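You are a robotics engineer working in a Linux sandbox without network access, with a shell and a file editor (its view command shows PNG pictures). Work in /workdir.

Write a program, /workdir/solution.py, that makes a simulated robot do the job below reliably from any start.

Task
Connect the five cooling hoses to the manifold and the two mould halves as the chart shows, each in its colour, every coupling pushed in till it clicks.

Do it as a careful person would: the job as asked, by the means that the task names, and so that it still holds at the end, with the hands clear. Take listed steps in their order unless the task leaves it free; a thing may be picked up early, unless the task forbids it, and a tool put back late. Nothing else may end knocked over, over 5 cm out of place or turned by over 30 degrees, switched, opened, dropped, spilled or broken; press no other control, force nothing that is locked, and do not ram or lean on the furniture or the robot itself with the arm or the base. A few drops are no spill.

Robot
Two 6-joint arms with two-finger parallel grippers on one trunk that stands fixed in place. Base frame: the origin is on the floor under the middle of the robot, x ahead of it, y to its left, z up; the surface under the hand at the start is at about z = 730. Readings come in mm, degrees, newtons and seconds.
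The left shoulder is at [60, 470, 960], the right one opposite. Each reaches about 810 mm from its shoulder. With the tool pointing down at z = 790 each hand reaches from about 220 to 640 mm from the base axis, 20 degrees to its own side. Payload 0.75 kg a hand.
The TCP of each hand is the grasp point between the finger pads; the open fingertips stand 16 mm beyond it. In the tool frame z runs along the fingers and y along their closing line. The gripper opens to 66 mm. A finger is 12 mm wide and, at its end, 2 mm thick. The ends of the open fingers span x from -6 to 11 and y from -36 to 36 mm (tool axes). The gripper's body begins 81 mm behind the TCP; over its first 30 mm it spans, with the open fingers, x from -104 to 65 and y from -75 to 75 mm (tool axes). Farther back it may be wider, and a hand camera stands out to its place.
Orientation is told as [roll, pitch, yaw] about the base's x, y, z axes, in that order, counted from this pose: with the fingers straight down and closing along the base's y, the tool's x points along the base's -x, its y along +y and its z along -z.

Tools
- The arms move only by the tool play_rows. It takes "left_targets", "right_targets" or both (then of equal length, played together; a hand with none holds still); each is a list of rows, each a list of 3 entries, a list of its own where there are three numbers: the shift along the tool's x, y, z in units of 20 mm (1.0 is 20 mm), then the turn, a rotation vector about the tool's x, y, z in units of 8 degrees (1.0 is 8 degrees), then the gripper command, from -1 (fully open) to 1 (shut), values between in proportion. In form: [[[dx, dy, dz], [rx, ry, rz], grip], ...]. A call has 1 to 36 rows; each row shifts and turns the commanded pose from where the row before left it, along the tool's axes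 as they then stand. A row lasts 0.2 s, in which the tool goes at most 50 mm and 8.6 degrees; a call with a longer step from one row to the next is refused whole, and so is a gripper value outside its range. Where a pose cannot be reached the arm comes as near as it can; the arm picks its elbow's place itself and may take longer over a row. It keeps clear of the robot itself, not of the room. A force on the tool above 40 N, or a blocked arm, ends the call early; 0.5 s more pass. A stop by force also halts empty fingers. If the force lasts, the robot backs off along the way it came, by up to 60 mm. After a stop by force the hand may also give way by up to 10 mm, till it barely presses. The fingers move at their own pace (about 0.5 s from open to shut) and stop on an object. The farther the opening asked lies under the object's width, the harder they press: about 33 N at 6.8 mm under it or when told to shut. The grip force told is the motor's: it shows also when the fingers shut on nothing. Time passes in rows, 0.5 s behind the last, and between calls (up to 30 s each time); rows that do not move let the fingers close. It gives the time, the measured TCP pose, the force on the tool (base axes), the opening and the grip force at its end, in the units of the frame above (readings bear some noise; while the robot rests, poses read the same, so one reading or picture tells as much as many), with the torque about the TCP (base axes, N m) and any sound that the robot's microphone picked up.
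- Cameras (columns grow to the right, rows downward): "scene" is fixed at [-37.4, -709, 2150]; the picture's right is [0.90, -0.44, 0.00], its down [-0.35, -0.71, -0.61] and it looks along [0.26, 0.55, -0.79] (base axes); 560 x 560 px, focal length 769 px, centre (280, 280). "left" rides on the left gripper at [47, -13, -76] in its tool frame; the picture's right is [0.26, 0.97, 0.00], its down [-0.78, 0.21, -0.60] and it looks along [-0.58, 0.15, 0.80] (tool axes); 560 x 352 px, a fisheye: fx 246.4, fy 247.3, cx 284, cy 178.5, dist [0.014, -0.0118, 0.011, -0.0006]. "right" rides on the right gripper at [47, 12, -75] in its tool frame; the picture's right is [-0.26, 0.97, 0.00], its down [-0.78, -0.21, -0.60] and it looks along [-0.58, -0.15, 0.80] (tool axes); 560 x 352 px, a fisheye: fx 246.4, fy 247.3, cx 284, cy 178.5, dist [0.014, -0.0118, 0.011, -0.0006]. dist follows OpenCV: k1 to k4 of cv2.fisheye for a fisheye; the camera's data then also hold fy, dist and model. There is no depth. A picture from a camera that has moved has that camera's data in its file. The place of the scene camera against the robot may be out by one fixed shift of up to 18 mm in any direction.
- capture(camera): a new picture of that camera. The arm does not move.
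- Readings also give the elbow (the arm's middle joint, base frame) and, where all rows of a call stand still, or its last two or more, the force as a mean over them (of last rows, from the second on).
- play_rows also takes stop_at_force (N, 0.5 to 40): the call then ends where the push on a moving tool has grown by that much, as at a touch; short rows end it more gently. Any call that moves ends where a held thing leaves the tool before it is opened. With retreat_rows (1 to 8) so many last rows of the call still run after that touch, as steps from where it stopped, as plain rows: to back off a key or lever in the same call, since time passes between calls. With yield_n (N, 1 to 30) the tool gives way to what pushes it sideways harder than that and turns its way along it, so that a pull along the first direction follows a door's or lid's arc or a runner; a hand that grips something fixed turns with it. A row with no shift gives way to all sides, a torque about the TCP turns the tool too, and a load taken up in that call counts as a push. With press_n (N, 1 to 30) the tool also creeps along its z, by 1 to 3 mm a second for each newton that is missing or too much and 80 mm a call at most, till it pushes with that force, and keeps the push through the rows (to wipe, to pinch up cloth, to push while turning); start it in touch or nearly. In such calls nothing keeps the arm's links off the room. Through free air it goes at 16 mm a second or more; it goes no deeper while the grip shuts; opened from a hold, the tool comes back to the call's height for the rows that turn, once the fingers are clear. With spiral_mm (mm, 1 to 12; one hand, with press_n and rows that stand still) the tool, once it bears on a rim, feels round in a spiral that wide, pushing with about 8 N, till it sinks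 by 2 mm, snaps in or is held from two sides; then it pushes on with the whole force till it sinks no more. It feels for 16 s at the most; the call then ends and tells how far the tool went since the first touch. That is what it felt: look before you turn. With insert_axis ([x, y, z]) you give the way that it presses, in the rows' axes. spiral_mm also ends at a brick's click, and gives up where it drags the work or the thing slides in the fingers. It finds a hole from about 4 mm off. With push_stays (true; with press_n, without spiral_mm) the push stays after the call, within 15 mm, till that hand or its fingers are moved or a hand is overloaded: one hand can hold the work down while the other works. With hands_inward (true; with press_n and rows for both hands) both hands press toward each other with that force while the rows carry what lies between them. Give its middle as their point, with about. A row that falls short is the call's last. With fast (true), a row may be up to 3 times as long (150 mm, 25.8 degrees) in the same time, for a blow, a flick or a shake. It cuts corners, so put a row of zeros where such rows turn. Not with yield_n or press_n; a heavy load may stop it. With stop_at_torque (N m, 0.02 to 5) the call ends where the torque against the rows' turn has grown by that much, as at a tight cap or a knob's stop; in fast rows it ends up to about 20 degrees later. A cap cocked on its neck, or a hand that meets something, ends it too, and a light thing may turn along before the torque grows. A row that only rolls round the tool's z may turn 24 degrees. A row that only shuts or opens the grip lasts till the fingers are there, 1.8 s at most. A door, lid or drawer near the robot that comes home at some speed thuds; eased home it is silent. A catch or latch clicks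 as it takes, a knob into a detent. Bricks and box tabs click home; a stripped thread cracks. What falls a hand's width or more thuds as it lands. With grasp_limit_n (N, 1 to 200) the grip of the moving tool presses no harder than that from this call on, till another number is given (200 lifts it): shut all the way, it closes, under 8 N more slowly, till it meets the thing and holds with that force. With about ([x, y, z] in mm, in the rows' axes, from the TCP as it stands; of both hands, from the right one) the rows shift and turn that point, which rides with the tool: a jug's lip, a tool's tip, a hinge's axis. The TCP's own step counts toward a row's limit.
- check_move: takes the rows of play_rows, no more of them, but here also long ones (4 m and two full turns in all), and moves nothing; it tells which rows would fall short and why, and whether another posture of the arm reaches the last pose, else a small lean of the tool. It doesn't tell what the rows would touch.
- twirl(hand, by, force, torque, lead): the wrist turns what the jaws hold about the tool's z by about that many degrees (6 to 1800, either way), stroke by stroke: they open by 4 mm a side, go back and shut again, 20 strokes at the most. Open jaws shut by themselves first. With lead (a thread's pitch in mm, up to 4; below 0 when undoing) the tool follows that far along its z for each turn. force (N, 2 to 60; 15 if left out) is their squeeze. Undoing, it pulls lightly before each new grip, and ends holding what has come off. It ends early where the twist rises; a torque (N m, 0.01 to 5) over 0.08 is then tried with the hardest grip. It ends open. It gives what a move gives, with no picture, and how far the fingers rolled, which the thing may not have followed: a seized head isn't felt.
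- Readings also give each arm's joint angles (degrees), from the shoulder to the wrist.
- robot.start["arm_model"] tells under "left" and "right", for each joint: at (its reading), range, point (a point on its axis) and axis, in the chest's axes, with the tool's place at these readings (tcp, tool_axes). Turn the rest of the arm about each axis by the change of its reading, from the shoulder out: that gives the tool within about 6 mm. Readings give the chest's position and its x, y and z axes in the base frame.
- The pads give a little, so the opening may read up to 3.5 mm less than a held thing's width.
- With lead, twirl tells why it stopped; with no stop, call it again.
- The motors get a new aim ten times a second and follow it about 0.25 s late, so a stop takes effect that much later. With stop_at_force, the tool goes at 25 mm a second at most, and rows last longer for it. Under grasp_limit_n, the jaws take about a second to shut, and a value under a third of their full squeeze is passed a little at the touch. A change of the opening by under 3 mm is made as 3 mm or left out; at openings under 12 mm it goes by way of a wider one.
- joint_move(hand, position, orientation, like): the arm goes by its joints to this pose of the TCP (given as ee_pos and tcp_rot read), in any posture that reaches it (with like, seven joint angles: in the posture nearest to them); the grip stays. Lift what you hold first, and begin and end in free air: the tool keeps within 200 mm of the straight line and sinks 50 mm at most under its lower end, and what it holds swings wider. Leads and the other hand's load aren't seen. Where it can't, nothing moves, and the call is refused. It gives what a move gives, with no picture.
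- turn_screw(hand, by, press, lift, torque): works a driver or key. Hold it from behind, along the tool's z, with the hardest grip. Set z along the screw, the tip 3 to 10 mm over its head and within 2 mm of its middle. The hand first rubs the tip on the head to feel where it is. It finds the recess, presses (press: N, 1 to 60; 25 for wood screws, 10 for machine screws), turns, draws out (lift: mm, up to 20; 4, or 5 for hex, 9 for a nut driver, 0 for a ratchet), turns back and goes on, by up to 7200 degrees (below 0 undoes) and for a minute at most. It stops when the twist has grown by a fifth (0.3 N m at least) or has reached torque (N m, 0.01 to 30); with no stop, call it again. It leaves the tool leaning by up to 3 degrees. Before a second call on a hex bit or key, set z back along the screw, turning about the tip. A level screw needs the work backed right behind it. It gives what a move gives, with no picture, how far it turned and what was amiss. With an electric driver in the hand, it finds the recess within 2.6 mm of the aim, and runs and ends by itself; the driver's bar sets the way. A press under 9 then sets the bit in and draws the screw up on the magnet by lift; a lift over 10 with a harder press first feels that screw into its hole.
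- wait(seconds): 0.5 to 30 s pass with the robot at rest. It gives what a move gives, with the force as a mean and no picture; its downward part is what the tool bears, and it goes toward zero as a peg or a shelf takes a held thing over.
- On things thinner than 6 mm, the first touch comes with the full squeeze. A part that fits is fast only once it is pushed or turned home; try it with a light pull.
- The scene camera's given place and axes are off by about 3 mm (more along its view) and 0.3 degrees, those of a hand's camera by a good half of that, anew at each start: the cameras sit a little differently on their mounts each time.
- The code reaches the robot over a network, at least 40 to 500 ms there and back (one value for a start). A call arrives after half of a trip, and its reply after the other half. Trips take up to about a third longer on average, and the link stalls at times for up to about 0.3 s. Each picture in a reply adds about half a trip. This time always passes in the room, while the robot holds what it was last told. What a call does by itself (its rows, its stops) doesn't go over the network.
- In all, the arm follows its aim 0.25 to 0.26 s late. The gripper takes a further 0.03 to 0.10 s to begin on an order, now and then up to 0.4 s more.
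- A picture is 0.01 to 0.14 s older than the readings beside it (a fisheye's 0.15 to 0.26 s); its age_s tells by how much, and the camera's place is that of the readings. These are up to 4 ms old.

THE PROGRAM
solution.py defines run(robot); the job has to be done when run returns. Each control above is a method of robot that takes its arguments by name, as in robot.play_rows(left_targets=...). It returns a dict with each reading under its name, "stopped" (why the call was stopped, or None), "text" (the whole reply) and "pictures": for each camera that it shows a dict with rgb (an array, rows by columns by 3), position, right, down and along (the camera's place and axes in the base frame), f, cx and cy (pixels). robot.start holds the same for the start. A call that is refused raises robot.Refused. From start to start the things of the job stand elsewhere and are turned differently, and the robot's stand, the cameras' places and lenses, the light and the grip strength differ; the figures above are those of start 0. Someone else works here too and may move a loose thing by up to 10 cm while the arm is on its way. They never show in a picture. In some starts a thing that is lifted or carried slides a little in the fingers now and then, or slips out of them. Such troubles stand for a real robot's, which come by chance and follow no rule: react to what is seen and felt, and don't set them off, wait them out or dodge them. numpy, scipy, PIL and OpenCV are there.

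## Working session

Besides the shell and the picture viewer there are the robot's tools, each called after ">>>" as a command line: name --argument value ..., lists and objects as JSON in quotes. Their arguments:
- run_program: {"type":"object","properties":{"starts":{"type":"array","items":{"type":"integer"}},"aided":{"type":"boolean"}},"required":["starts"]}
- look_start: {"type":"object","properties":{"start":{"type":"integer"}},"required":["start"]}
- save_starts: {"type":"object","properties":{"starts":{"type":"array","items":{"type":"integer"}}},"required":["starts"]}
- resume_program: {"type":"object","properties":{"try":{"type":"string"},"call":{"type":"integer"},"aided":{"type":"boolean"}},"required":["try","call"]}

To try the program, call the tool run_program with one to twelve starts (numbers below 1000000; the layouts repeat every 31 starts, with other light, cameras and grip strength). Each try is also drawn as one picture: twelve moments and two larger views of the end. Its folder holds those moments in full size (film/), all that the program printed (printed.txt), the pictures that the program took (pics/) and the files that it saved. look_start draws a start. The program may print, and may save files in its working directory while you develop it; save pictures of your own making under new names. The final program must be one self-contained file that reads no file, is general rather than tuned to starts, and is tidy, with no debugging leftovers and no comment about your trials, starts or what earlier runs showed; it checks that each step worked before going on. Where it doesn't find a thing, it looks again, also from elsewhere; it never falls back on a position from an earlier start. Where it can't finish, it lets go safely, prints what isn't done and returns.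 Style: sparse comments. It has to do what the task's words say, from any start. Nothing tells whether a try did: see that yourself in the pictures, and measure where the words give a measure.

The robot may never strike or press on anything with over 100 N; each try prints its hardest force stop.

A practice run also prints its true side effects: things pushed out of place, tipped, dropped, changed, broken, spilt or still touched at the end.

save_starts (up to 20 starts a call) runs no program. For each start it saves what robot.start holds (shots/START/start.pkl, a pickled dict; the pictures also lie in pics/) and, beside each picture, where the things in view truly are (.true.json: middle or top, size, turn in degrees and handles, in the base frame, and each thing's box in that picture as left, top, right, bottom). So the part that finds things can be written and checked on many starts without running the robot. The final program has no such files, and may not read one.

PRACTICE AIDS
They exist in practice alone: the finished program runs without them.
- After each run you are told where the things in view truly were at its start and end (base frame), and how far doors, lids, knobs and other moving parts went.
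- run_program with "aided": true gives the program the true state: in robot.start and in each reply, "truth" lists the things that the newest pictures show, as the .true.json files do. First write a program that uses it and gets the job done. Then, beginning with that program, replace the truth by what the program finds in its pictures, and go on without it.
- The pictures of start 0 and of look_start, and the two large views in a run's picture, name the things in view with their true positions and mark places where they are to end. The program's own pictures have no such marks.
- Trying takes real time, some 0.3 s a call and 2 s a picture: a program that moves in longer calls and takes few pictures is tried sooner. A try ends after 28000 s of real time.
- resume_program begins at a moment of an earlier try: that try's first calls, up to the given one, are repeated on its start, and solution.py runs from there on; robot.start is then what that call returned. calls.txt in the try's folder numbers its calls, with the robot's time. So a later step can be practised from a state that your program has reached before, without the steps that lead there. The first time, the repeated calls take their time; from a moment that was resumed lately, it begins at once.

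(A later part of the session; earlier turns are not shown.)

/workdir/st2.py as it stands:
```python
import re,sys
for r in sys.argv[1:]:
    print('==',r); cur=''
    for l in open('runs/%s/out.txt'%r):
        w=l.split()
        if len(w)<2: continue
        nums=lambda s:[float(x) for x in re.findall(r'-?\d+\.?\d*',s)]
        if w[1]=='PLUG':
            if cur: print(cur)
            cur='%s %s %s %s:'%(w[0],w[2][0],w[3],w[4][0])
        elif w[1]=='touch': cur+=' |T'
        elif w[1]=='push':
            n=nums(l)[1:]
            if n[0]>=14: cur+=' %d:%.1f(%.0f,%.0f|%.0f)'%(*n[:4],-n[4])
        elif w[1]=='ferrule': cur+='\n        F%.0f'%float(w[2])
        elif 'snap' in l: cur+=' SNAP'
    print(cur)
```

```bash
cd /workdir && cat src/y_log.py src/z_run.py mk.sh st3.py tops.py t4.py sh.sh res.py; ls runs | tail -20
```

```text
# ---- development only
import pickle, sys, time, traceback, copy
np.set_printoptions(linewidth=200, suppress=True, precision=1)
LOG = []; OUT = []; STATE = {}; RESUME = None
def pr(*a):
    if not OUT: OUT.append(open('out.txt', 'w'))
    print(STATE.get('n', 0), *a, file=OUT[0], flush=True)
class Spy:
    def __init__(s, robot):
        s.r = robot; s.start = RESUME['start'] if RESUME else robot.start; s.Refused = robot.Refused
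        STATE['n'] = RESUME['base'] if RESUME else 0
        LOG.append(('start', {}, s.start, dict(base=STATE['n'], cal=RESUME and RESUME['cal'])))
    def __getattr__(s, name):
        def f(**k):
            o = getattr(s.r, name)(**k); STATE['n'] += 1
            job = STATE['job']; rig = job.rig
            if 'truth' in o and name == 'capture': STATE['truth'] = o['truth']
            o2 = dict(o); o2.pop('text', None)
            if name == 'capture':
                o2['pictures'] = {c: {**d, 'rgb': cv2.imencode('.png', d['rgb'])[1]} for c, d in o['pictures'].items()}
            elif o['stopped'] or o.get('heard'): pr('   **', o['stopped'], o.get('heard'))
            STATE['reply'] = o if name != 'capture' else STATE.get('reply')
            LOG.append((name, k if name == 'capture' else {n: len(v) if isinstance(v, list) else v for n, v in k.items()}, o2,
                        dict(tag=STATE.get('tag'), cal=copy.deepcopy({n: v for n, v in vars(rig.calibration).items() if n != 'chains'}), job=dict(plugged=copy.copy(job.plugged), vain_rounds=job.vain_rounds),
                             arms={a.side: dict(lean=a.lean, aim=a.aim, sag=a.sag, grip=a.grip, laden=a.laden, camera=a.camera, farther=a.farther) for a in rig.arms})))
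            if STATE['n'] % 100 == 0: save()
            return o
        return f
def save(): pickle.dump(LOG, open('log.pkl', 'wb'))
def begin(robot):
    job = STATE['job'] = Job(Spy(robot))
    if RESUME:
        vars(job.rig.calibration).update(copy.deepcopy(RESUME['cal'])); vars(job).update(RESUME['job'] or {}); job.rig.plugged = job.plugged
        for a in job.rig.arms: vars(a).update(RESUME['arms'][a.side])
    return job
def truth_near(p):
    cal = STATE['job'].rig.calibration
    T = [((np.array(t['centre']) - cal.x[:3]) @ rot(UP * cal.x[3]), t['tilt'], t['centre']) for t in STATE.get('truth') or [] if t['name'].endswith('coupling')]
    if T:
        t = min(T, key=lambda t: norm(t[0] - p)); return 'TRUE %s tilt %s' % (t[0] - p, t[1])
    return ''
def tag(name):
    STATE['k'] = STATE.get('k', 0) + (name == 'survey'); STATE['tag'] = '%s_%d' % (name, STATE['k'])
    return 'cpu %.0f' % time.process_time()
def show(job):
    sv = job.survey
    pr('survey', STATE['k'], sv.margins, 'cpu %.0f' % time.process_time())
    for h in job.hoses:
        if len(h.sockets()) < 2: pr('  ', h.colour, h.sure, *['%s %.0f m%.2f' % (e.socket or e.centre, yaw_of(e.axis), e.match) for e in h.ends], h.line[-1] if len(h.ends) < 2 else '')
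    out = []
    for c, *ss in CHART:
        for s in ss:
            if s in job.plugged:
                f = SeatedFit(sv.views, seated_in(s)).solve([3, 3, 3], [2, 2]); out.append('%s %s %.2f' % (s, f.centre - SOCKETS[s], f.match))
    if out: pr('   seated', *out)
    g = np.moveaxis(sv.grid[..., :2].max(-1), 0, -1); k = 3
    im = np.clip(g @ np.array([[0, 0, 255], [255, 60, 0], [0, 255, 255]], np.float32), 0, 255).astype(np.uint8)
    im = cv2.resize(im[::-1, ::-1], None, fx=k, fy=k)
    px = lambda p: np.int32((np.array(sv.SHAPE[:2]) - .5 - (p[..., :2] - sv.LOW[:2]) / 3) * k)[..., ::-1]
    for h in job.hoses:
        cv2.polylines(im, [px(h.line)], False, dict(red=(180, 180, 255), blue=(255, 220, 150), yellow=(255, 255, 255))[h.colour], 2 if len(h.sockets()) == 2 else 1)
        for a in h.ends: cv2.arrowedLine(im, tuple(px(a.at(-24))), tuple(px(a.at(24))), (255, 0, 255), 2)
    cv2.imwrite('top%02d.png' % STATE['k'], im)
def run(robot):
    job = begin(robot); job.ROUNDS = 26
    try:
        pr('END', job.work(), sorted(job.plugged))
    except Exception: pr(traceback.format_exc())
    finally: save()
cd /workdir; cat src/[a-w]_*.py src/y_log.py $1 > solution.py; python3 -m py_compile solution.py
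import sys,re,numpy as np
rows=[]
for r in sys.argv[1:]:
    L=open('runs/%s/out.txt'%r).read().split('\n')
    cur=None
    def vec(s): return [float(x) for x in re.search(r'\[([^\]]*)\]',s).group(1).split()]
    for l in L:
        w=l.split()
        if len(w)<2: continue
        if w[1]=='PLUG': cur=dict(r=r,c=w[2],s=w[3],a=w[4],t=[],ins=None,snap=None,fer=False); rows.append(cur)
        elif w[1] in('SHIFT','RESEAT'): cur=None
        elif cur is None: continue
        elif w[1]=='held': cur['held']=l[l.index('ang'):l.index(' m ')]
        elif w[1]=='touch': cur['t'].append(vec(l))
        elif w[1]=='ferrule': cur['fer']=True
        elif w[1]=='push' and not cur['fer']:
            v=vec(l)
            if v[0]>4.5 and cur['ins'] is None: cur['ins']=v
            cur['last']=w[2]
        elif w[1]=='**' and 'snap' in l: cur['snap']=True
for c in rows:
    if c['t']: print(c['r'][4:],c['c'][0],c['s'],c['a'][0],len(c['t']),'touch',c['t'][-1],'in',c['ins'],c['last'],'FER' if c['fer'] else '', '' if c['snap'] else 'NOSNAP',c['held'])
for a in ('left','right'):
    I=np.array([c['ins'] for c in rows if c['ins'] and c['a']==a]); print(a,len(I),I.mean(0).round(1),I.std(0).round(1))
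import sys,cv2
from mont import mont
r=sys.argv[1]; ks=[int(a) for a in sys.argv[2:]]
mont([cv2.resize(cv2.imread('runs/%s/top%02d.png'%(r,k)),None,fx=.55,fy=.55,interpolation=cv2.INTER_AREA) for k in ks],3,'v/a.png',ks)
# offline planning: t4.py run:surveytag ...
exec(open('t5.py').read().split("if __name__")[0])
def tag(n): return ''
def show(j): pass
class Done(Exception): pass
def pick(rig,g): raise Done
_L={}
def mkjob(run,tg):
    if run not in _L: _L.clear(); _L[run]=rawlog(run)
    L=_L[run]; idx=[i for i,e in enumerate(L) if e[0]=='capture' and e[3]['tag']=='survey_'+tg][:8]
    class R: start=L[0][2]
    job=Job(R); vars(job.rig.calibration).update(L[min(idx[-1]+1,len(L)-1)][3]['cal'])
    job.plugged|=L[idx[0]][3]['job']['plugged']; job.vain_rounds=L[idx[0]][3]['job']['vain_rounds']
    job.survey=Survey([view_at(L,i) for i in idx]); job.hoses=[h for c in COLOURS for h in job.survey.hoses(c,job.plugged,[])]
    for h in job.hoses:
        if len(h.sockets())<2: pr('  ', h.colour, h.sure, *['%s %.0f m%.2f' % (e.socket or e.centre, yaw_of(e.axis), e.match) for e in h.ends], h.line[-1] if len(h.ends) < 2 else '')
    return job
if __name__=='__main__':
  ims=[]
  for a in sys.argv[1:]:
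    print('==',a); job=mkjob(*a.split(':')); t=time.time()
    try: print(job.step())
    except Done: pass
    print('time %.1f'%(time.time()-t)); ims.append(cv2.resize(topview(job.survey,job.hoses),None,fx=.6,fy=.6,interpolation=cv2.INTER_AREA))
  mont(ims,3,'v/a.png',sys.argv[1:])
# sh.sh run from to
awk -v a=$2 -v b=$3 '$1>=a && $1<=b' runs/$1/out.txt | grep -vE "^[0-9]+ +(option|red|blue|yellow|seated|survey)" | sed 's/; the commanded.*//;s/  */ /g;s/\[ /[/g' | cut -c1-190
# usage: res.py run call experiment.py  -> solution.py that restores the rig's state at that call
exec(open('dev.py').read())
import base64,os,zlib
run,call,exp=sys.argv[1],int(sys.argv[2]),sys.argv[3]
L=load(run); st=L[0][2]
base=L[0][3].get('base',0); i=call-base
m=L[i][3]
if 'cal' in m: c=m['cal']
else:
    cal,V=views(run,i+1); c={k:getattr(cal,k) for k in ('x','P','found','seen_at','sightings')}
    for h in SIDES: m['arms'][h].update(camera=[v for v in V if v.side==h][-1].mount[0],grip=-1. if L[i][2][h+'_gripper_width']>60 else 1. if L[i][2][h+'_finger_force']>20 else 1-L[i][2][h+'_gripper_width']/33)
last=[e[2] for e in L[:i+1] if e[0]!='capture'][-1]
start={**{k:v for k,v in last.items() if k not in('pictures','truth')},'arm_model':st['arm_model'],'chest position':st['chest position']}
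S=dict(start=start,cal=c,arms=m['arms'],base=call,job=m.get('job'))
open('/tmp/exp.py','w').write('RESUME = pickle.loads(__import__("zlib").decompress(__import__("base64").b64decode(%r)))\n'%base64.b64encode(zlib.compress(pickle.dumps(S)))+open(exp).read())
os.system('sh mk.sh /tmp/exp.py')
017_start7
018_start7
019_start1
019_start7
020_start0
020_start24
021_start0
022_start0
023_start0
024_start0
025_start0
026_start0
027_start45
027_start46
027_start53
027_start62
028_start41
028_start46
028_start47
028_start60
```

```bash
cd /workdir && python3 st3.py 028_start46 028_start47 028_start41 028_start60; for r in 47 41 60; do echo == $r; grep -E "PLUG|SHIFT|SETBACK|RESEAT|END" runs/028_start$r/out.txt | sed 's/  */ /g' | cut -c1-170; done
```

```text
start46 y E l 1 touch [0.8, -0.8, 0.8] in [7.4, 0.0, 1.8] 20   ang [-1.5 19.7] 20
start46 y D l 2 touch [1.5, -0.0, 0.8] in [8.2, 0.5, 0.5] 23 FER  ang [-1.  15.4] 20
start46 b 2 l 1 touch [1.1, -0.7, -0.6] in [6.0, 0.2, 1.1] 23 FER  ang [ 1.  15.7] 20
start46 b C r 1 touch [2.1, 0.3, -0.1] in [4.9, 1.3, -0.6] 23   ang [ 0.2 17.7] 20
start46 r 3 l 1 touch [2.6, 0.6, -0.1] in [6.6, -0.1, 1.1] 23 FER  ang [ 0.4 20.5] 26
start46 r B l 2 touch [0.8, -0.6, 0.9] in [7.3, -0.5, 2.0] 23 FER  ang [ 0.1 10.8] 20
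start46 b A l 1 touch [1.6, 0.4, -0.9] in [4.6, 0.4, -0.1] 17   ang [ 0.1 18.1] 20
start46 b 1 l 1 touch [1.9, -1.0, 1.0] in [5.8, 0.9, 1.1] 23 FER  ang [-0.2 17. ] 20
start47 y E l 1 touch [1.3, -0.0, -0.9] in [5.0, -0.7, 0.1] 20   ang [-1.5 19.3] 20
start47 y D r 2 touch [0.8, 0.9, 1.2] in [7.7, 1.0, 3.0] 23   ang [ 0.2 20. ] 20
start47 b 2 l 1 touch [1.5, 0.0, -0.9] in [6.6, -0.2, -0.3] 20   ang [ 0.2 16.8] 20
start47 b C l 1 touch [1.4, -0.5, -0.8] in [7.2, 0.4, -0.7] 23   ang [-0.6 21.5] 20
start47 r 4 l 1 touch [2.0, -0.4, -0.7] in [5.4, 0.1, -0.0] 17   ang [-0.2 16.6] 20
start47 r F r 1 touch [-0.3, 0.7, 0.1] in [7.9, 0.1, 0.8] 23 FER  ang [-0.  18.2] 20
start47 r B l 1 touch [1.5, -0.0, 0.1] in [5.9, 0.5, -0.3] 17   ang [ 0.2 18.1] 20
start47 r 3 l 1 touch [0.9, -0.4, 0.6] in [5.8, 1.5, -0.7] 23 FER  ang [ 2.3 18.9] 26
start47 b A l 1 touch [2.0, 1.1, 0.2] in [6.4, 0.2, -0.1] 23   ang [-0.1 16.3] 20
start47 b 1 l 1 touch [1.7, -0.3, -0.9] in [5.5, 0.7, -0.9] 17   ang [-0.8 19.7] 20
start41 y E r 1 touch [0.3, 0.6, -0.1] in [6.5, 0.6, 1.1] 23   ang [-0.8 11.1] 20
start41 y D r 1 touch [1.4, 0.7, -0.6] in [8.0, 0.8, 0.9] 17   ang [ 1.4 20.9] 20
start41 b A l 1 touch [2.1, -0.4, -0.0] in [6.2, 0.4, -0.0] 17   ang [ 0.3 18.2] 20
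start41 b 1 l 1 touch [1.9, -0.5, 0.6] in [6.0, 0.2, 0.6] 23   ang [-0.4 17.6] 20
start41 r F r 1 touch [1.4, 1.2, -1.0] in [7.5, 0.9, -0.8] 23 FER  ang [-0.3  1.7] 20
start41 r 4 l 1 touch [1.3, 0.8, -0.3] in [4.9, 0.1, 0.8] 17   ang [ 0.3 15.5] 20
start41 r 3 l 2 touch [0.4, -0.4, 0.3] in [7.6, 1.5, 1.1] 23   ang [ 2.5 13.2] 20
start41 r B l 1 touch [2.2, 0.3, -0.8] in [7.1, -0.2, -0.5] 17   ang [ 0.6 17.5] 20
start41 b 2 l 1 touch [0.3, 0.4, -1.2] in [5.8, 0.6, -1.1] 23 FER  ang [ 0.1 21.7] 20
start41 b C r 1 touch [1.4, 0.8, 0.0] in [8.5, 0.6, 0.3] 17   ang [ 0.4 20.1] 20
start60 y E r 1 touch [0.1, 0.6, -0.6] in [7.1, 1.0, 0.5] 23 FER  ang [-0.1 21.8] 20
start60 y D r 2 touch [1.1, 0.1, 0.1] in [9.1, 1.1, 1.7] 20   ang [ 0.2 30.7] 33
start60 r F r 1 touch [1.7, 0.2, 1.0] in [7.4, -0.3, 0.4] 23 FER  ang [-0.8 16.6] 20
start60 r 4 l 7 touch [1.3, -0.6, -1.2] in None 10  NOSNAP ang [ 1.6 21.4] 33
start60 r 4 l 2 touch [2.1, -0.7, 1.6] in [5.0, -0.1, 1.1] 17   ang [ 0.2 17.4] 20
start60 r B l 1 touch [1.6, 0.5, -0.1] in [4.9, 0.1, -0.7] 17   ang [-0.  19.9] 20
start60 r 3 l 5 touch [1.3, 1.7, 0.0] in [9.4, 0.2, -0.3] 17   ang [ 0.9 14.7] 20
start60 b C r 1 touch [1.7, 0.7, 0.6] in [9.5, 1.1, -0.2] 20   ang [-0.2 17.4] 20
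start60 b 2 l 1 touch [3.1, 0.3, -0.1] in [8.3, -0.1, 0.1] 14   ang [-0.7 18.3] 20
start60 b A l 1 touch [1.6, 0.4, -0.1] in [6.6, 0.1, 0.5] 23 FER  ang [ 0.6 18.5] 20
start60 b 1 l 1 touch [1.8, -0.1, -1.6] in [5.9, 0.1, -0.5] 17   ang [-0.3 19.2] 20
left 27 [6.3 0.3 0.2] [1.1 0.5 0.8]
right 11 [7.6 0.7 0.6] [1.2 0.5 1. ]
== 47
26 PLUG yellow E left [ -59.1 -307.4 12.6 -86.2 21.2 20. ] 25.0 cpu 19
74 SHIFT yellow 1 left False [-167.7 -294.5 7.7 98. 20. 0. ] 17.0 by [-157.6 -366.6 85. 98. 20. 0. ] 85.0 to [-105. -310. 30. 83. 20. 0.] cpu 36
109 PLUG yellow D right [-241. -302.1 11.4 120.9 19.3 -14. ] 25.0 cpu 58
168 PLUG blue 2 left [-167.9 -97.2 9.6 82.5 20.4 0. ] 25.0 cpu 75
213 PLUG blue C left [-210.8 -538.6 11.8 -91.7 20.1 7. ] 30.0 cpu 86
261 PLUG red 4 left [ -18.9 -242.8 13.8 68.1 22.4 -20. ] 21.0 cpu 100
307 PLUG red F right [ -92.5 -613.2 10.3 -59.1 20.5 0. ] 30.0 cpu 109
364 PLUG red B left [-64.8 53. 10.1 77.2 20.3 -7. ] 30.0 cpu 118
408 PLUG red 3 left [-164.4 -398.1 10.8 -75.2 25.2 -7. ] 21.0 cpu 128
470 PLUG blue A left [-187.1 14.5 9.4 85.3 20.6 0. ] 30.0 cpu 134
517 PLUG blue 1 left [-221.3 -341.5 9.6 -90.6 20.2 0. ] 30.0 cpu 139
560 RESEAT E [ -16.9 -456.5 45.9] cpu 141
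605 RESEAT E [ -15.9 -455.8 45.8] cpu 142
656 END True ['1', '2', '3', '4', 'A', 'B', 'C', 'D', 'E', 'F']
== 41
26 SHIFT yellow 1 left False [ -78.9 -197.1 6. 83.2 -0.1 0. ] 17.0 by [ -76.1 -122.5 138. 83.2 0. 0. ] 138.0 to [-120. -325. 30. 83.2 0. 0. ] cpu 49
63 SHIFT yellow 0 right True [-134.6 -440.3 8.5 81.6 20. 0. ] 30.0 by [-137.3 -458.9 85. 81.6 20. 0. ] 85.0 to [-135. -550. 30. 81.6 20. 0. ] cpu 64
97 PLUG yellow E right [-128.8 -566.6 9.9 -99.8 19.7 0. ] 30.0 cpu 75
143 SHIFT yellow 1 left True [-138.8 -243.5 11.2 82.8 0.3 13. ] 21.0 by [-126.5 -245.4 85. 82.8 0. 0. ] 85.0 to [-195. -280. 30. 82.8 0. 0. ] cpu 95
179 PLUG yellow D right [-213.4 -277.3 10.6 110.9 18.3 -7. ] 25.0 cpu 115
221 PLUG blue A left [-219.3 11.5 10.3 87. 19.9 0. ] 30.0 cpu 133
268 PLUG blue 1 left [-220.7 -341.6 9.4 -89.8 20.3 0. ] 30.0 cpu 146
313 PLUG red F right [ -58.3 -543.7 13. -82.6 23.6 14. ] 30.0 cpu 156
368 SHIFT red 1 right False [-149.7 -326.4 18. 85.4 19.6 -13. ] 22.0 by [-168.8 -418.6 175. 85.4 20. 0. ] 161.60142814865134 to [-165. -370. 30. 100.4 20. 0. ] cpu 169
400 SHIFT red 1 left False [-195.6 -297.3 6. 71.5 0. 0. ] 17.0 by [-219.4 -368.4 138. 71.5 0. 0. ] 138.0 to [-210. -310. 30. 86.5 0. 0. ] cpu 179
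433 PLUG red 4 left [-215.3 -183.8 10.2 82.8 20.7 0. ] 30.0 cpu 185
477 PLUG red 3 left [-135.4 -362.8 9.1 -83.8 21.2 0. ] 30.0 cpu 191
534 PLUG red B left [-234.7 29.1 8.9 81.9 21.8 0. ] 30.0 cpu 199
579 PLUG blue 2 left [-166.3 -50. 10.9 82.4 21.3 7. ] 30.0 cpu 204
634 PLUG blue C right [-245.2 -491.2 9.8 -103.8 20. 0. ] 30.0 cpu 210
676 RESEAT E [ -15.8 -457.5 45.8] cpu 211
726 RESEAT E [ -16. -456.9 45.8] cpu 212
778 END True ['1', '2', '3', '4', 'A', 'B', 'C', 'D', 'E', 'F']
== 60
26 PLUG yellow E right [ -41.6 -474.8 13.6 -92. 20.6 20. ] 30.0 cpu 18
84 PLUG yellow D right [-146.6 -260.8 14.6 82.6 35.3 14. ] 30.0 cpu 32
146 PLUG red F right [ -75.7 -548.7 11.1 -85.5 20.4 7. ] 30.0 cpu 47
201 SHIFT red 1 right False [-157.9 -355.8 7.4 86.5 16. 0. ] 17.0 by [-163.5 -445.8 175. 86.5 20. 0. ] 170.05643876881203 to [-135. -385. 30. 101.5 20. 0. ] cpu 61
237 PLUG red 4 left [-128.8 -177.1 14.3 65.3 34.8 20. ] 30.0 cpu 69
338 SETBACK the coupling does not go in
359 PLUG red 4 left [-125.6 -208.2 9. 56.8 20.3 0. ] 30.0 cpu 82
415 PLUG red B left [-40.2 69.8 10.3 82. 19.2 -7. ] 30.0 cpu 92
460 PLUG red 3 left [ -52.5 -367.8 9.4 -44.7 20.1 0. ] 30.0 cpu 106
551 PLUG blue C right [-218.3 -504.8 10.1 -99.4 23.5 0. ] 30.0 cpu 114
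597 PLUG blue 2 left [-106.2 -43.5 11.7 53.8 20.8 -14. ] 21.0 cpu 120
641 PLUG blue A left [-194. 79.1 9.8 78.5 19.1 0. ] 30.0 cpu 126
697 PLUG blue 1 left [-230.3 -341.9 9. -95.2 20.5 0. ] 30.0 cpu 133
740 END True ['1', '2', '3', '4', 'A', 'B', 'C', 'D', 'E', 'F']
```

```bash
cd /workdir && python3 tops.py 028_start41 1 2 3 4 5 6 7 8 9 10 11 12 13 14 15; cat src/b_view.py src/c_cal.py
```

```text
# ---------------------------------------------------------------- pictures

class View:
    """A hand camera's picture, its colour maps and where it was taken."""

    def __init__(self, data, tool, opening):
        self.f = np.array([data['f'], data.get('fy', data['f'])], float)
        self.c = np.array([data['cx'], data['cy']], float)
        self.k = data['dist']
        axes = Rotation.from_matrix(np.array([data['right'], data['down'], data['along']]).T).as_matrix()
        self.mount = (data['position'] - tool[0]) @ tool[1], tool[1].T @ axes
        self.p, self.R = self.mount
        height, width = data['rgb'].shape[:2]
        self.grid = np.dstack(np.meshgrid(np.arange(width), np.arange(height)))
        self.free = self._free_of_fingers(opening)
        self._colour_maps(data['rgb'])

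    def _bend(self, t):
        t2, k = t * t, self.k
        return 1 + t2 * (k[0] + t2 * (k[1] + t2 * (k[2] + t2 * k[3])))

    def pixels(self, Q):
        r = np.hypot(Q[..., 0], Q[..., 1]) + 1e-9
        t = np.minimum(np.arctan2(r, Q[..., 2]), 1.6)
        return Q[..., :2] * (t * self._bend(t) / r)[..., None] * self.f + self.c

    def project(self, points):
        return self.pixels((points - self.p) @ self.R)

    def rays(self, uv):
        x = (uv - self.c) / self.f
        t = r = norm(x) + 1e-9
        for _ in range(3):
            t = r / self._bend(t)
        return np.concatenate([x * (np.sin(t) / r)[..., None], np.cos(t)[..., None]], -1) @ self.R.T

    def on_level(self, uv, height):
        d = self.rays(uv)
        return self.p + d * ((height - self.p[2]) / np.minimum(d[..., 2:], -1e-3))

    def _free_of_fingers(self, opening):
        hidden = (norm((self.grid - self.c) / self.f) > 1.09).astype(np.uint8)
        for finger in np.round(self.project(finger_points(opening))).astype(np.int32):
            for a, b in zip(finger, finger[1:]):
                cv2.fillConvexPoly(hidden, cv2.convexHull(np.vstack([a, b])), 1)
        return cv2.dilate(hidden, cv2.getStructuringElement(cv2.MORPH_ELLIPSE, (11, 11))) == 0

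    def _colour_maps(self, rgb):
        """How red, blue and yellow each pixel is, with the greys balanced. Brass counts as yellow."""
        image = cv2.GaussianBlur(rgb.astype(np.float32), (0, 0), .6)
        some = image[::3, ::3][self.free[::3, ::3]]
        grey = some[(some.max(1) < 245) & (some.min(1) > 50) & (some.min(1) > .72 * some.max(1))]
        if len(grey) > 200:
            image *= 1 / np.median(grey / grey.mean(1, keepdims=True), 0)
        r, g, b = cv2.split(image)
        self.light = np.maximum(np.maximum(r, g), b)
        scale = self.light + 25
        hue = (g - b) / np.maximum(r - b, 8)
        warm = ramp((r - b) / scale, .1, .42) * ramp(hue, 1.7, 1.3)
        golden = ramp(hue, .25, .5)
        blue = ramp((b - r) / scale, .12, .42) * ramp((b - g) / scale, 0, .1)
        maps = np.dstack([warm * (1 - golden), blue, warm * golden])
        filled = cv2.morphologyEx(maps, cv2.MORPH_CLOSE, cv2.getStructuringElement(cv2.MORPH_ELLIPSE, (9, 9)))
        self.maps = np.where(rgb.max(2, keepdims=True) > 245, filled, maps)
        self.gold = (np.minimum(r, g) - b) / scale

    def mind_blocks(self):
        """Notes how far off the blocks are at each pixel, and how well each colour can be told there."""
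        steps = 1 / (self.rays(self.grid[::2, ::2]) + 1e-9)
        depth, painted = np.full(steps.shape[:2], 2000.), np.zeros(steps.shape)
        for paint, low, high in BLOCKS:
            a, b = (low - self.p) * steps, (high - self.p) * steps
            near, far = np.minimum(a, b).max(-1), np.maximum(a, b).min(-1)
            hit = (0 < near) & (near < np.minimum(far, depth))
            depth[hit], painted[hit] = near[hit], [paint == colour for colour in COLOURS]
        size = self.light.shape[::-1]
        self.depth = cv2.resize(cv2.erode(depth, np.ones((3, 3))).astype(np.float32), size)
        painted = cv2.resize(cv2.dilate(painted, np.ones((7, 7))).astype(np.float32), size)
        self.plain = 1 - painted
        return self

    def rings(self):
        """Brass rings in the picture: middle, long diameter and the paint around them."""
        contours, tree = cv2.findContours((self.gold > .2).astype(np.uint8), cv2.RETR_CCOMP, cv2.CHAIN_APPROX_NONE)
        ellipses = [fitted_ellipse(c) for c in contours]
        found = []
        for ellipse, (_, _, _, parent) in zip(ellipses, tree[0] if contours else ()):
            if ellipse is None or (parent >= 0 and ellipses[parent] is not None):
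                continue
            middle, axes = ellipse
            if parent >= 0:
                axes = axes * 1.9
            turns = heading(np.arange(0, 360, 30))[:, :2] @ axes
            inside, rim = sample(self.light, middle[None])[0], sample(self.light, middle + .75 * turns)
            if inside > .75 * np.percentile(rim, 70) or np.mean(sample(self.gold, middle + .75 * turns) > .12) < .7:
                continue
            red, blue = np.mean(sample(self.maps, middle + 1.45 * turns) > .5, 0)[:2]
            paint = 'grey' if max(red, blue) < .4 else 'red' if red > blue else 'blue'
            found.append((middle, 2 * norm(axes).max(), paint))
        return found


def fitted_ellipse(contour):
    if len(contour) < 20:
        return None
    middle, (short, long), turn = cv2.fitEllipse(contour)
    if short < 3 or short < .35 * long or abs(cv2.contourArea(contour) / (np.pi * short * long / 4) - 1) > .06:
        return None
    return np.array(middle), heading([turn, turn + 90])[:, :2] * [[short / 2 + .4], [long / 2 + .4]]


def sample(image, uv):
    """Bilinear values of an image at pixels; zero outside it."""
    flat = uv.reshape(-1, 2).astype(np.float32)
    padded = np.pad(flat, ((0, -len(flat) % 256), (0, 0))).reshape(-1, 256, 2)
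    values = cv2.remap(image, padded, None, cv2.INTER_LINEAR)
    return values.reshape(-1, *image.shape[2:])[:len(flat)].reshape(uv.shape[:-1] + image.shape[2:])


# ---------------------------------------------------------------- where the arms truly are

class Calibration:
    """Kalman filter on the socket rings for the mould's place and each arm's errors.

    An arm has lasting joint offsets, offsets that fade as its posture changes, and a camera mount.
    """
    LASTING = np.radians([1, 1, 1, 2.5, 2.5, 4])
    FADING = np.radians([.2, .3, .3, .4, .4, .5])
    MOUNT = np.r_[np.radians([.15] * 3), [1.2] * 3]
    RINGS = np.array(list(SOCKETS.values()))

    def __init__(self, chains):
        self.chains = chains
        self.x = np.zeros(40)
        self.x[2] = TABLE_HEIGHT
        self.P = np.diag(np.r_[60, 60, 4, np.radians(4), np.tile(np.r_[self.LASTING, self.FADING, self.MOUNT], 2)] ** 2)
        self.found = False
        self.seen_at = {side: chains[side].at for side in SIDES}
        self.sightings = dict.fromkeys(SIDES, 0)

    @staticmethod
    def part(side, which):
        first = 4 + 18 * SIDES.index(side) + 6 * which
        return np.arange(first, first + 6)

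    def kept(self, side, q):
        return np.exp(-np.abs(q - self.seen_at[side]).max() / np.radians(20))

    def offsets(self, side, q, x=None):
        x = self.x if x is None else x
        return x[self.part(side, 0)] + x[self.part(side, 1)] * self.kept(side, q)

    def to_base(self, p, R):
        turn = rot(UP * self.x[3])
        return p @ turn.T + self.x[:3], turn @ R

    def tool(self, side, q, x=None):
        x = self.x if x is None else x
        p, R = self.chains[side].fk(q + self.offsets(side, q, x))
        turn = rot(UP * x[3])
        return (p - x[:3]) @ turn, turn.T @ R

    def place(self, view, side, q, x=None):
        x = self.x if x is None else x
        p, R = view.tool = self.tool(side, q, x)
        mount = x[self.part(side, 2)]
        view.p, view.R = p + R @ (view.mount[0] + mount[3:]), R @ rot(mount[:3]) @ view.mount[1]
        return view

    def observe(self, view, side, q, taken):
        """Learns from the rings of the empty sockets in a picture and places it. Gives the sockets seen."""
        fading, keep = self.part(side, 1), .9 * self.kept(side, q)
        self.x[fading] *= keep
        self.P[fading] *= keep
        self.P[:, fading] *= keep
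        self.P[fading, fading] += (1 - keep ** 2) * self.FADING ** 2
        self.seen_at[side] = q
        rings, pairs = view.rings(), {}
        if self.found or self._first_guess(self.place(view, side, q), rings):
            x = self.x
            for _ in range(4):
                pixels, H = self._linearise(view, side, q, x)
                pixels = pixels + H @ (self.x - x)
                pairs = self._match(view, rings, pixels, H, taken)
                if not pairs:
                    break
                H = H[list(pairs)].reshape(-1, len(x))
                gain = self.P @ H.T @ np.linalg.inv(H @ self.P @ H.T + np.eye(len(H)) * .7 ** 2)
                x = self.x + gain @ np.ravel([rings[i][0] - pixels[j] for j, i in pairs.items()])
            if pairs:
                self.x, self.P = x, self.P - gain @ H @ self.P
                self.P = (self.P + self.P.T) / 2
                self.found = True
                self.sightings[side] += len(pairs) > 1
        self.place(view, side, q)
        return [list(SOCKETS)[j] for j in pairs]

    def _first_guess(self, view, rings):
        """Places the mould roughly by two rings on the same half of the manifold."""
        for a, b in combinations(rings, 2):
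            if a[2] == b[2] != 'grey':
                p, q = view.on_level(np.array([a[0], b[0]]), SOCKET_HEIGHT)
                if abs(abs(p[1] - q[1]) - 44) < 14 and abs(p[0] - q[0]) < 20:
                    self.x[:2] += ((p + q) / 2 - self.RINGS[SOCKET_PAINT.index(a[2])] + 22 * LEFT)[:2]
                    return True
        return False

    def _linearise(self, view, side, q, x):
        H = np.zeros((len(self.RINGS), 2, len(x)))
        pixels = self.place(view, side, q, x).project(self.RINGS)
        for i in np.r_[0:4, self.part(side, 0), self.part(side, 2)]:
            H[..., i] = (self.place(view, side, q, x + 1e-4 * np.eye(len(x))[i]).project(self.RINGS) - pixels) / 1e-4
        H[..., self.part(side, 1)] = H[..., self.part(side, 0)]
        self.place(view, side, q, x)
        return pixels, H

    def _match(self, view, rings, pixels, H, taken):
        """The jointly most likely pairing of sockets with rings, if it is clearly the best."""
        size = 2 * RING_RADIUS * view.f[0] / norm(self.RINGS - view.p)
        allowed = [(j, i) for j, socket in enumerate(SOCKETS) for i, ring in enumerate(rings)
                   if socket not in taken and ring[2] == SOCKET_PAINT[j] and .75 < ring[1] / size[j] < 1.45]
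        H = H.reshape(-1, len(self.x))
        options = {}
        for seed in allowed:
            mean, cov = pixels.ravel().copy(), H @ self.P @ H.T + np.eye(len(H)) * .8 ** 2
            pairs, gain, left = {}, 0., [seed]
            while left:
                misses = [rings[i][0] - mean[2 * j:2 * j + 2] for j, i in left]
                spreads = [cov[2 * j:2 * j + 2, 2 * j:2 * j + 2] for j, _ in left]
                costs = [miss @ np.linalg.solve(S, miss) for miss, S in zip(misses, spreads)]
                n = int(np.argmin(costs))
                if costs[n] > 20:
                    break
                j, pairs[left[n][0]] = left[n]
                gain += 11 - costs[n] / 2 - np.log(np.linalg.det(spreads[n])) / 2
                K = cov[:, 2 * j:2 * j + 2] @ np.linalg.inv(spreads[n])
                mean, cov = mean + K @ misses[n], cov - K @ cov[2 * j:2 * j + 2]
                left = [(j, i) for j, i in allowed if j not in pairs and i not in pairs.values()]
            options[frozenset(pairs.items())] = gain
        ranked = sorted(options, key=options.get, reverse=True)
        if not ranked or options[ranked[0]] < 5:
            return {}
        rivals = [options[other] for other in ranked[1:] if not other & ranked[0]]
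        return {} if rivals and rivals[0] > options[ranked[0]] - 4 else dict(ranked[0])
```

View /workdir/v/a.png

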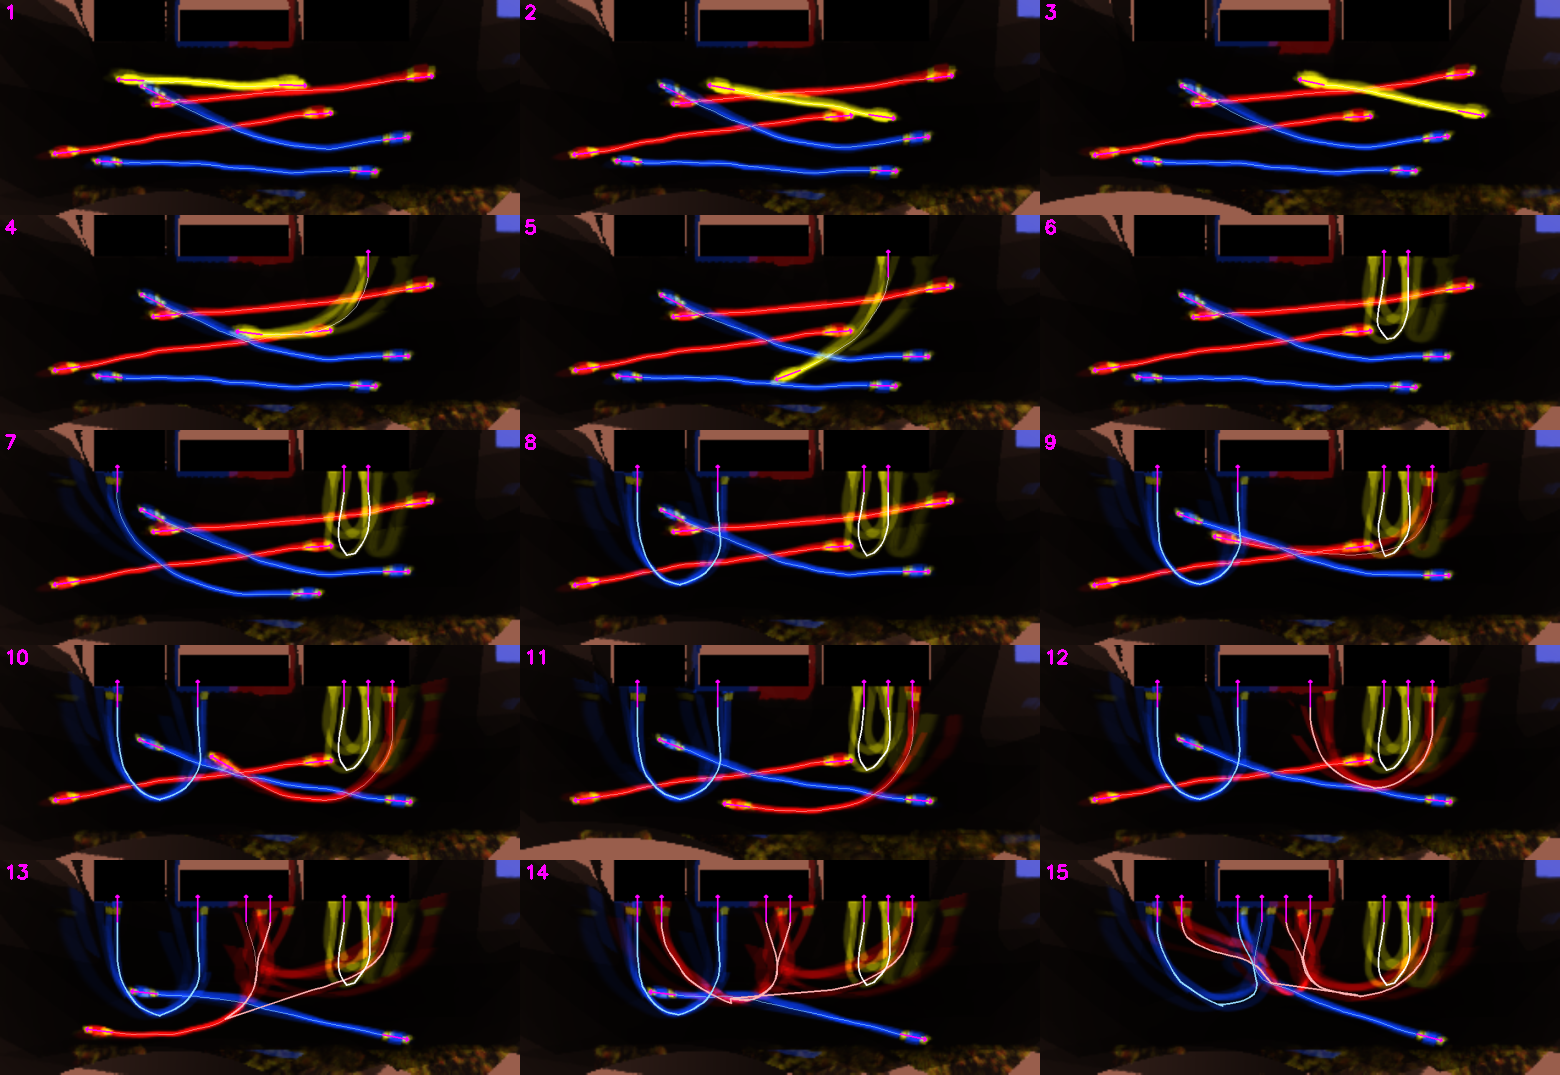

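```bash
cd /workdir && sh sh.sh 028_start60 237 340 | cut -c1-170; 
```

```text
237 PLUG red 4 left [-128.8 -177.1 14.3 65.3 34.8 20. ] 30.0 cpu 69
240 hover [-126.2 -168.4 8.8] [2.7 6. -2.3] 64 -1 m 0.94 TRUE [-5.9 -1.2 0.2] tilt 89
242 hover [-126.5 -164.2 7.4] [-0.3 4.2 -1.3] 63 1 m 0.79 TRUE [-6. -5.3 1.6] tilt 89
246 down 5.0 [-0. -6.5 6.5 -0.4 -0.2 -0. ] [0.4 -5.3 6.3]
247 down 2.0 [0.2 -6.4 6.4 -0.8 -0.1 -0.3] [3.3 -7.4 9.4]
249 shut 14.5 [0.3 -6.2 6.4 -0.8 0. -0.1] [1.4 -1.2 3.8]
250 carry 0 [0.5 1.9 -1.1] [-5.7 8. 0.5] 14.5
251 carry 1 [-1.9 -0.6 -2.5] [4.9 -6.7 -3.5] 14.5
252 carry 2 [-0.1 -0.7 0.5] [3.4 -6.2 -3.7] 14.5
253 carry 3 [-0.8 1.1 0.8] [-4.1 4. 1.3] 14.5
255 held [0.1 -1.2 18.2] from [-0. 0. 18.1] ang [1.6 23.9] 33 m 0.70 ['4', 'B', 'A'] now [-46.6 -3.6 -9.4] TRUE [-4.9 3.9 -2.1] tilt 88
257 rings ['B', '4'] [-25.7 -3.8 -1.9]
260 near [-2.7 -0.2 0. ]
261 touch [1.6 -1.1 0.1] [-5.6 6.3 1.5]
262 push 6 [1.8 -1.3 -0.2] [-13. 5.1 5. ]
263 push 10 [2.2 -1.5 0. ] [-16.4 6.7 4.4]
264 missed -1.58779161537424
267 held [0.1 -0.8 18.2] from [-0. 0. 18.1] ang [1. 21.2] 33 m 0.70 ['4', 'B', 'A'] now [-46.1 -5. -7.7] TRUE [-5.6 3.4 -1.4] tilt 81
269 rings ['B', '4'] [-23.8 -2.9 3.9]
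272 near [-3.1 -0.2 0.8]
273 touch [0.2 -1.4 0. ] [-6.3 4.8 1.1]
274 push 6 [0.6 -1.2 -0.3] [-11.3 2.8 3.4]
275 push 10 [0.6 -1.4 -0.5] [-20.1 9.7 3.5]
276 missed -1.3483418805471385
279 held [0.7 -0.9 17.8] from [-0. 0. 18.1] ang [0.7 22.1] 33 m 0.70 ['B', '4'] now [-47.6 -5.7 -11.2] TRUE [-4.7 3.5 -1.4] tilt 79
281 rings ['B', '4'] [-24.2 -3.9 4.1]
284 near [-3.4 -0.3 2.5]
285 touch [-0.1 -1.2 1.2] [-6.7 3.1 2.4]
286 push 6 [0.1 -1.5 -0. ] [-11.5 4.9 2.4]
287 push 10 [0.4 -1.5 -1.4] [-15.1 4.6 3.6]
288 missed -0.7830117924899893
291 held [1.3 -0.9 17.5] from [-0. 0. 18.1] ang [1. 21.8] 33 m 0.70 ['B', '4'] now [-47.3 -3.2 -10.3] TRUE [-3.6 4.3 -0.3] tilt 84
293 rings ['4'] [-23.3 -3.9 4.3]
296 near [-3.9 -2. -2.3]
297 touch [-0.3 -1.3 -3.2] [-7.6 5.7 1.9]
298 push 6 [-0.1 -1.8 -3.1] [-10.2 2.5 2. ]
299 push 10 [0.2 -2.1 -3.8] [-18.5 8.1 2.6]
300 missed 0.000842308671783587
303 held [2.2 -1.1 17. ] from [-0. 0. 18.1] ang [1.3 23.4] 33 m 0.81 ['B', '4'] now [-48. -4.2 -9.8] TRUE [-2.2 3.5 -0.8] tilt 85
305 rings ['B', '4'] [-24.8 -3.6 3.8]
308 near [-3.1 3.2 -0.1]
309 touch [-0.2 1.9 -0.7] [-7.6 6.5 2. ]
310 push 6 [-0.2 0.9 -1.6] [-14.7 8.5 0.7]
311 push 10 [-0.1 0.6 -1.7] [-18.9 7.8 1.7]
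312 missed 0.9382906777822377
315 held [2.7 -1. 16.6] from [-0. 0. 18.1] ang [1.7 23.6] 33 m 0.87 ['B', '4'] now [-46.4 -4.2 -9.8] TRUE [-2. 3.5 -0.8] tilt 87
317 rings ['B', '4'] [-24.9 -4.5 3.8]
320 near [-2.7 -2.4 -0.2]
321 touch [0.1 -3.2 -1.8] [-8.4 7. 1.7]
322 push 6 [0.2 -3.6 -2.1] [-12.8 4. 3.8]
323 push 10 [0.5 -4. -3.5] [-15.2 5.5 2. ]
324 missed 1.1640468090089429
327 held [2.7 -1.1 16.6] from [-0. 0. 18.1] ang [1.6 21.4] 33 m 0.88 ['B', '4'] now [-46.5 -3.9 -9.2] TRUE [-2.7 4.2 -0.4] tilt 90
329 rings ['B', '4'] [-22.9 -4.1 5.8]
332 near [-3.8 -1.4 1.1]
333 touch [1.3 -0.6 -1.2] [-7. 6.2 2. ]
334 push 6 [1.3 -1.8 -0.4] [-13.1 4.9 4.6]
335 push 10 [1.4 -2.1 -2. ] [-13.8 1.9 4.3]
336 missed 0.20481603054236353
338 SETBACK the coupling does not go in
```

```bash
cd /workdir && sh sh.sh 028_start60 359 400 | grep -E "held|rings|near|touch|push|missed|hover" | cut -c1-170; echo; sh sh.sh 028_start60 415 540 | grep -E "PLUG|held|rings|near|touch|push|missed|hover|shut" | cut -c1-170; cat t5.py; ls runs/028_start60/pics | head -5
```

```text
362 hover [-122. -201.6 6.6] [1.5 3.3 -2.7] 56 1 m 1.06 TRUE [-5. 2.3 2.9] tilt 89
364 hover [-121.9 -201.2 6.7] [0. 0.4 0.1] 56 0 m 1.06 TRUE [-5. 1.9 2.9] tilt 89
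378 held [-5.1 -0.3 15.6] from [-3.8 0. 15.1] ang [0.4 15.9] 20 m 0.69 ['B', '4'] now [-43.2 -3.7 -6.8] TRUE [-4.1 3.9 0.5] tilt 90
380 rings ['4'] [-24.9 -3.6 -0.8]
383 near [-3.3 -0. 0.5]
384 touch [1.3 -0.5 -0.9] [-7.2 5.6 2.2]
385 push 6 [1.2 -1.9 -2.7] [-14.6 6.6 2.6]
386 push 10 [1.2 -3. -3.8] [-19.8 9.2 4.4]
387 missed -0.43048416384892574
390 held [-4.5 -0.5 15.5] from [-3.8 0. 15.1] ang [0.2 17.4] 20 m 0.79 ['B', '4', 'A'] now [-48.3 -6.3 -10.2] TRUE [-4.2 3.9 1. ] tilt 86
392 rings ['4'] [-25.3 -4.2 3.3]
395 near [-2.5 1. 1. ]
396 touch [2.1 -0.7 1.6] [-5.4 3.5 2.1]
397 push 6 [5. -0.1 1.1] [-8.7 3.6 2. ]
398 push 10 [9. -0.3 0.8] [-18.9 7.5 2.9]
399 push 14 [9.8 -0.3 -0.3] [-24.2 10.2 3.8]
400 push 17 [14.2 0. -0.7] [-17.9 3.9 -2.2]

415 PLUG red B left [-40.2 69.8 10.3 82. 19.2 -7. ] 30.0 cpu 92
418 hover [-37.7 77.5 7.1] [1.7 3.5 -2.3] 83 -1 m 1.06 TRUE [-8.8 4.1 2.4] tilt 90
420 hover [-37.4 77.8 6.3] [0.4 0.3 -0.8] 83 -0 m 1.06 TRUE [-9.2 3.8 3.2] tilt 90
429 shut 14.5 [0. -3. 0.3 -1.2 -0. 0.2] [-5.7 0.5 2.2]
435 held [-8.2 -0.5 18. ] from [-3.8 0. 16.3] ang [-0. 19.9] 20 m 1.02 ['B', '3'] now [-40. -7.1 -7.2] TRUE [-6.4 2.6 2.1] tilt 90
437 rings ['B', '2', '3'] [-26.8 -5.1 -1.3]
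440 near [-4.5 -1.6 -0.8]
441 touch [1.6 0.5 -0.1] [-4.8 1.4 2.4]
442 push 6 [4.9 0.1 -0.7] [-9.2 1.7 1.4]
443 push 10 [8.9 0.2 0.4] [-16.4 2.6 2.4]
444 push 14 [10.9 -0.3 -1.8] [-21.7 3.4 5.5]
445 push 17 [14.7 -0.3 0.2] [-21.9 1.6 -0.7]
460 PLUG red 3 left [-52.5 -367.8 9.4 -44.7 20.1 0. ] 30.0 cpu 106
463 hover [-48.8 -370.7 8.4] [0.9 -0.2 -1.3] -46 0 m 1.06 TRUE [-1.2 4.9 2. ] tilt 90
465 hover [-47.6 -371.9 8.1] [1.3 -1.2 -0.3] -46 1 m 1.06 TRUE [-2.5 6.1 2.3] tilt 90
472 shut 14.5 [1.9 -3. 2.9 -0.1 0.2 0.1] [-3.6 3.1 0.8]
478 held [0.3 -0.1 13.8] from [-3.8 -0. 15.1] ang [2.5 16.4] 20 m 0.90 ['3'] now [-49.7 -4.5 -5.5] TRUE [-3.8 3.2 0.9] tilt 90
480 rings ['C', '3'] [-28.1 -3.9 -1.8]
483 near [-3.7 -0.3 0.2]
484 touch [0.1 -0.4 -1.8] [-9.5 4.2 2.2]
485 push 6 [0.3 -0.5 -2.2] [-16.3 4.8 1.7]
486 push 10 [0.8 -1.1 -2.5] [-22. 7.1 6.2]
487 missed -0.19550045349559697
490 held [0.5 -0.3 13.7] from [-3.8 -0. 15.1] ang [1.6 14.7] 20 m 0.79 ['3'] now [-40. -1.7 -5.7] TRUE [-3.6 3.3 0.6] tilt 87
492 rings ['3'] [-29.8 -8.4 0.2]
495 near [-3.7 -0.5 0.4]
496 touch [0.1 -1.2 -0. ] [-8.6 3.9 1.8]
497 push 6 [0.3 -1.3 0. ] [-15.2 3.5 2.3]
498 push 10 [0.6 -1.5 -0.1] [-24.1 9.3 4.3]
499 missed 0.22942964523211257
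502 held [1.4 -0.5 13.4] from [-3.8 -0. 15.1] ang [1.2 17.4] 20 m 0.89 ['3'] now [-41.8 -1.2 -8.5] TRUE [-2.4 4. 1.1] tilt 85
504 rings ['C', '3'] [-28.5 -7.1 0.6]
507 near [-3.4 -0.5 2.9]
508 touch [-0.3 -1.7 2.2] [-10.1 4.7 2.1]
509 push 6 [-0.1 -1.8 2.2] [-14.1 3.1 2.9]
510 push 10 [0.4 -2. 0.6] [-16.1 2.5 3.3]
511 missed 0.636322667494148
514 held [1.7 -0.7 13.2] from [-3.8 -0. 15.1] ang [1.2 14.4] 20 m 0.90 ['3'] now [-40.6 -2. -4.9] TRUE [-2.3 3. 0.8] tilt 91
516 rings ['C', '3'] [-30.2 -7.3 -1.4]
519 near [-3.1 0.2 -2.8]
520 touch [0. -1.4 -2.9] [-9.9 5.5 2.2]
521 push 6 [0.2 -1.6 -2.4] [-18.5 6.5 3.5]
522 push 10 [0.3 -1.8 -2.6] [-19.4 6.7 3.2]
523 missed 1.1549961064928573
526 held [2. -0.5 13.1] from [-3.8 -0. 15.1] ang [0.9 14.7] 20 m 0.89 ['C', '3'] now [-40. -0.8 -7.1] TRUE [-3.6 2.7 1.3] tilt 88
528 rings ['3'] [-30.8 -7.5 0.4]
531 near [-3.7 2.3 -0.3]
532 touch [1.3 1.7 0. ] [-8.4 3.4 0.7]
533 push 6 [4.5 0.3 0.2] [-11.4 2.1 0.7]
534 push 10 [9.4 0.2 -0.3] [-13.2 1.4 1.6]
535 push 14 [10.9 -0.5 -0.3] [-21.8 4.7 3.3]
536 push 17 [14.8 -0.1 -0.5] [-20.1 2.2 -1.7]
exec(open('dev.py').read())
import re
def rawlog(run): return pickle.load(open('runs/'+run+'/log.pkl','rb'))
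def view_at(L,i):
    """View of log entry i, placed with the calibration that the run had after it."""
    st=L[0][2]; cal=Calibration({h:Chain(st['arm_model'][h],np.array(st['chest position'])) for h in SIDES})
    vars(cal).update(L[min(i+1,len(L)-1)][3]['cal'])
    j=i
    while L[j][0]=='capture': j-=1
    side=L[i][1]['camera']; a=Arm(side,cal,L[j][2]); d=dict(L[i][2]['pictures'][side]); d['rgb']=cv2.imdecode(d['rgb'],1)
    v=View(d,a.told,a.opening); v.rgb=d['rgb']; v.side=side; v.truth=L[i][2].get('truth'); v.cal=cal; v.arm=a
    return cal.place(v,side,a.q).mind_blocks()
if __name__=='__main__':
  D=[]
  for run in sys.argv[1:]:
    L=rawlog(run); base=L[0][3]['base']; colour='red'; socket='B'
    for l in open('runs/%s/out.txt'%run):
        w=l.split()
        if len(w)>2 and w[1]=='PLUG': colour,socket=w[2],w[3]
        if len(w)>2 and w[1]=='held':
            n=[float(x) for x in re.findall(r'-?\d+\.?\d*',l)]; i=int(w[0])-base
            j=i
            while L[j][0]=='capture': j-=1
            D.append(dict(run=run,call=int(w[0]),colour=colour,socket=socket,taken=np.array(n[4:7]),pitch=round(n[8]),L=[(L[0][0],L[0][1],{k:v for k,v in L[0][2].items() if k!='pictures'},L[0][3]),L[j],L[i],(0,0,0,L[min(i+1,len(L)-1)][3])]))
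    print(run,len(D))
  pickle.dump(D,open('/tmp/held.pkl','wb'))
000_left.json
000_left.png
000_right.json
000_right.png
000_scene.json
```

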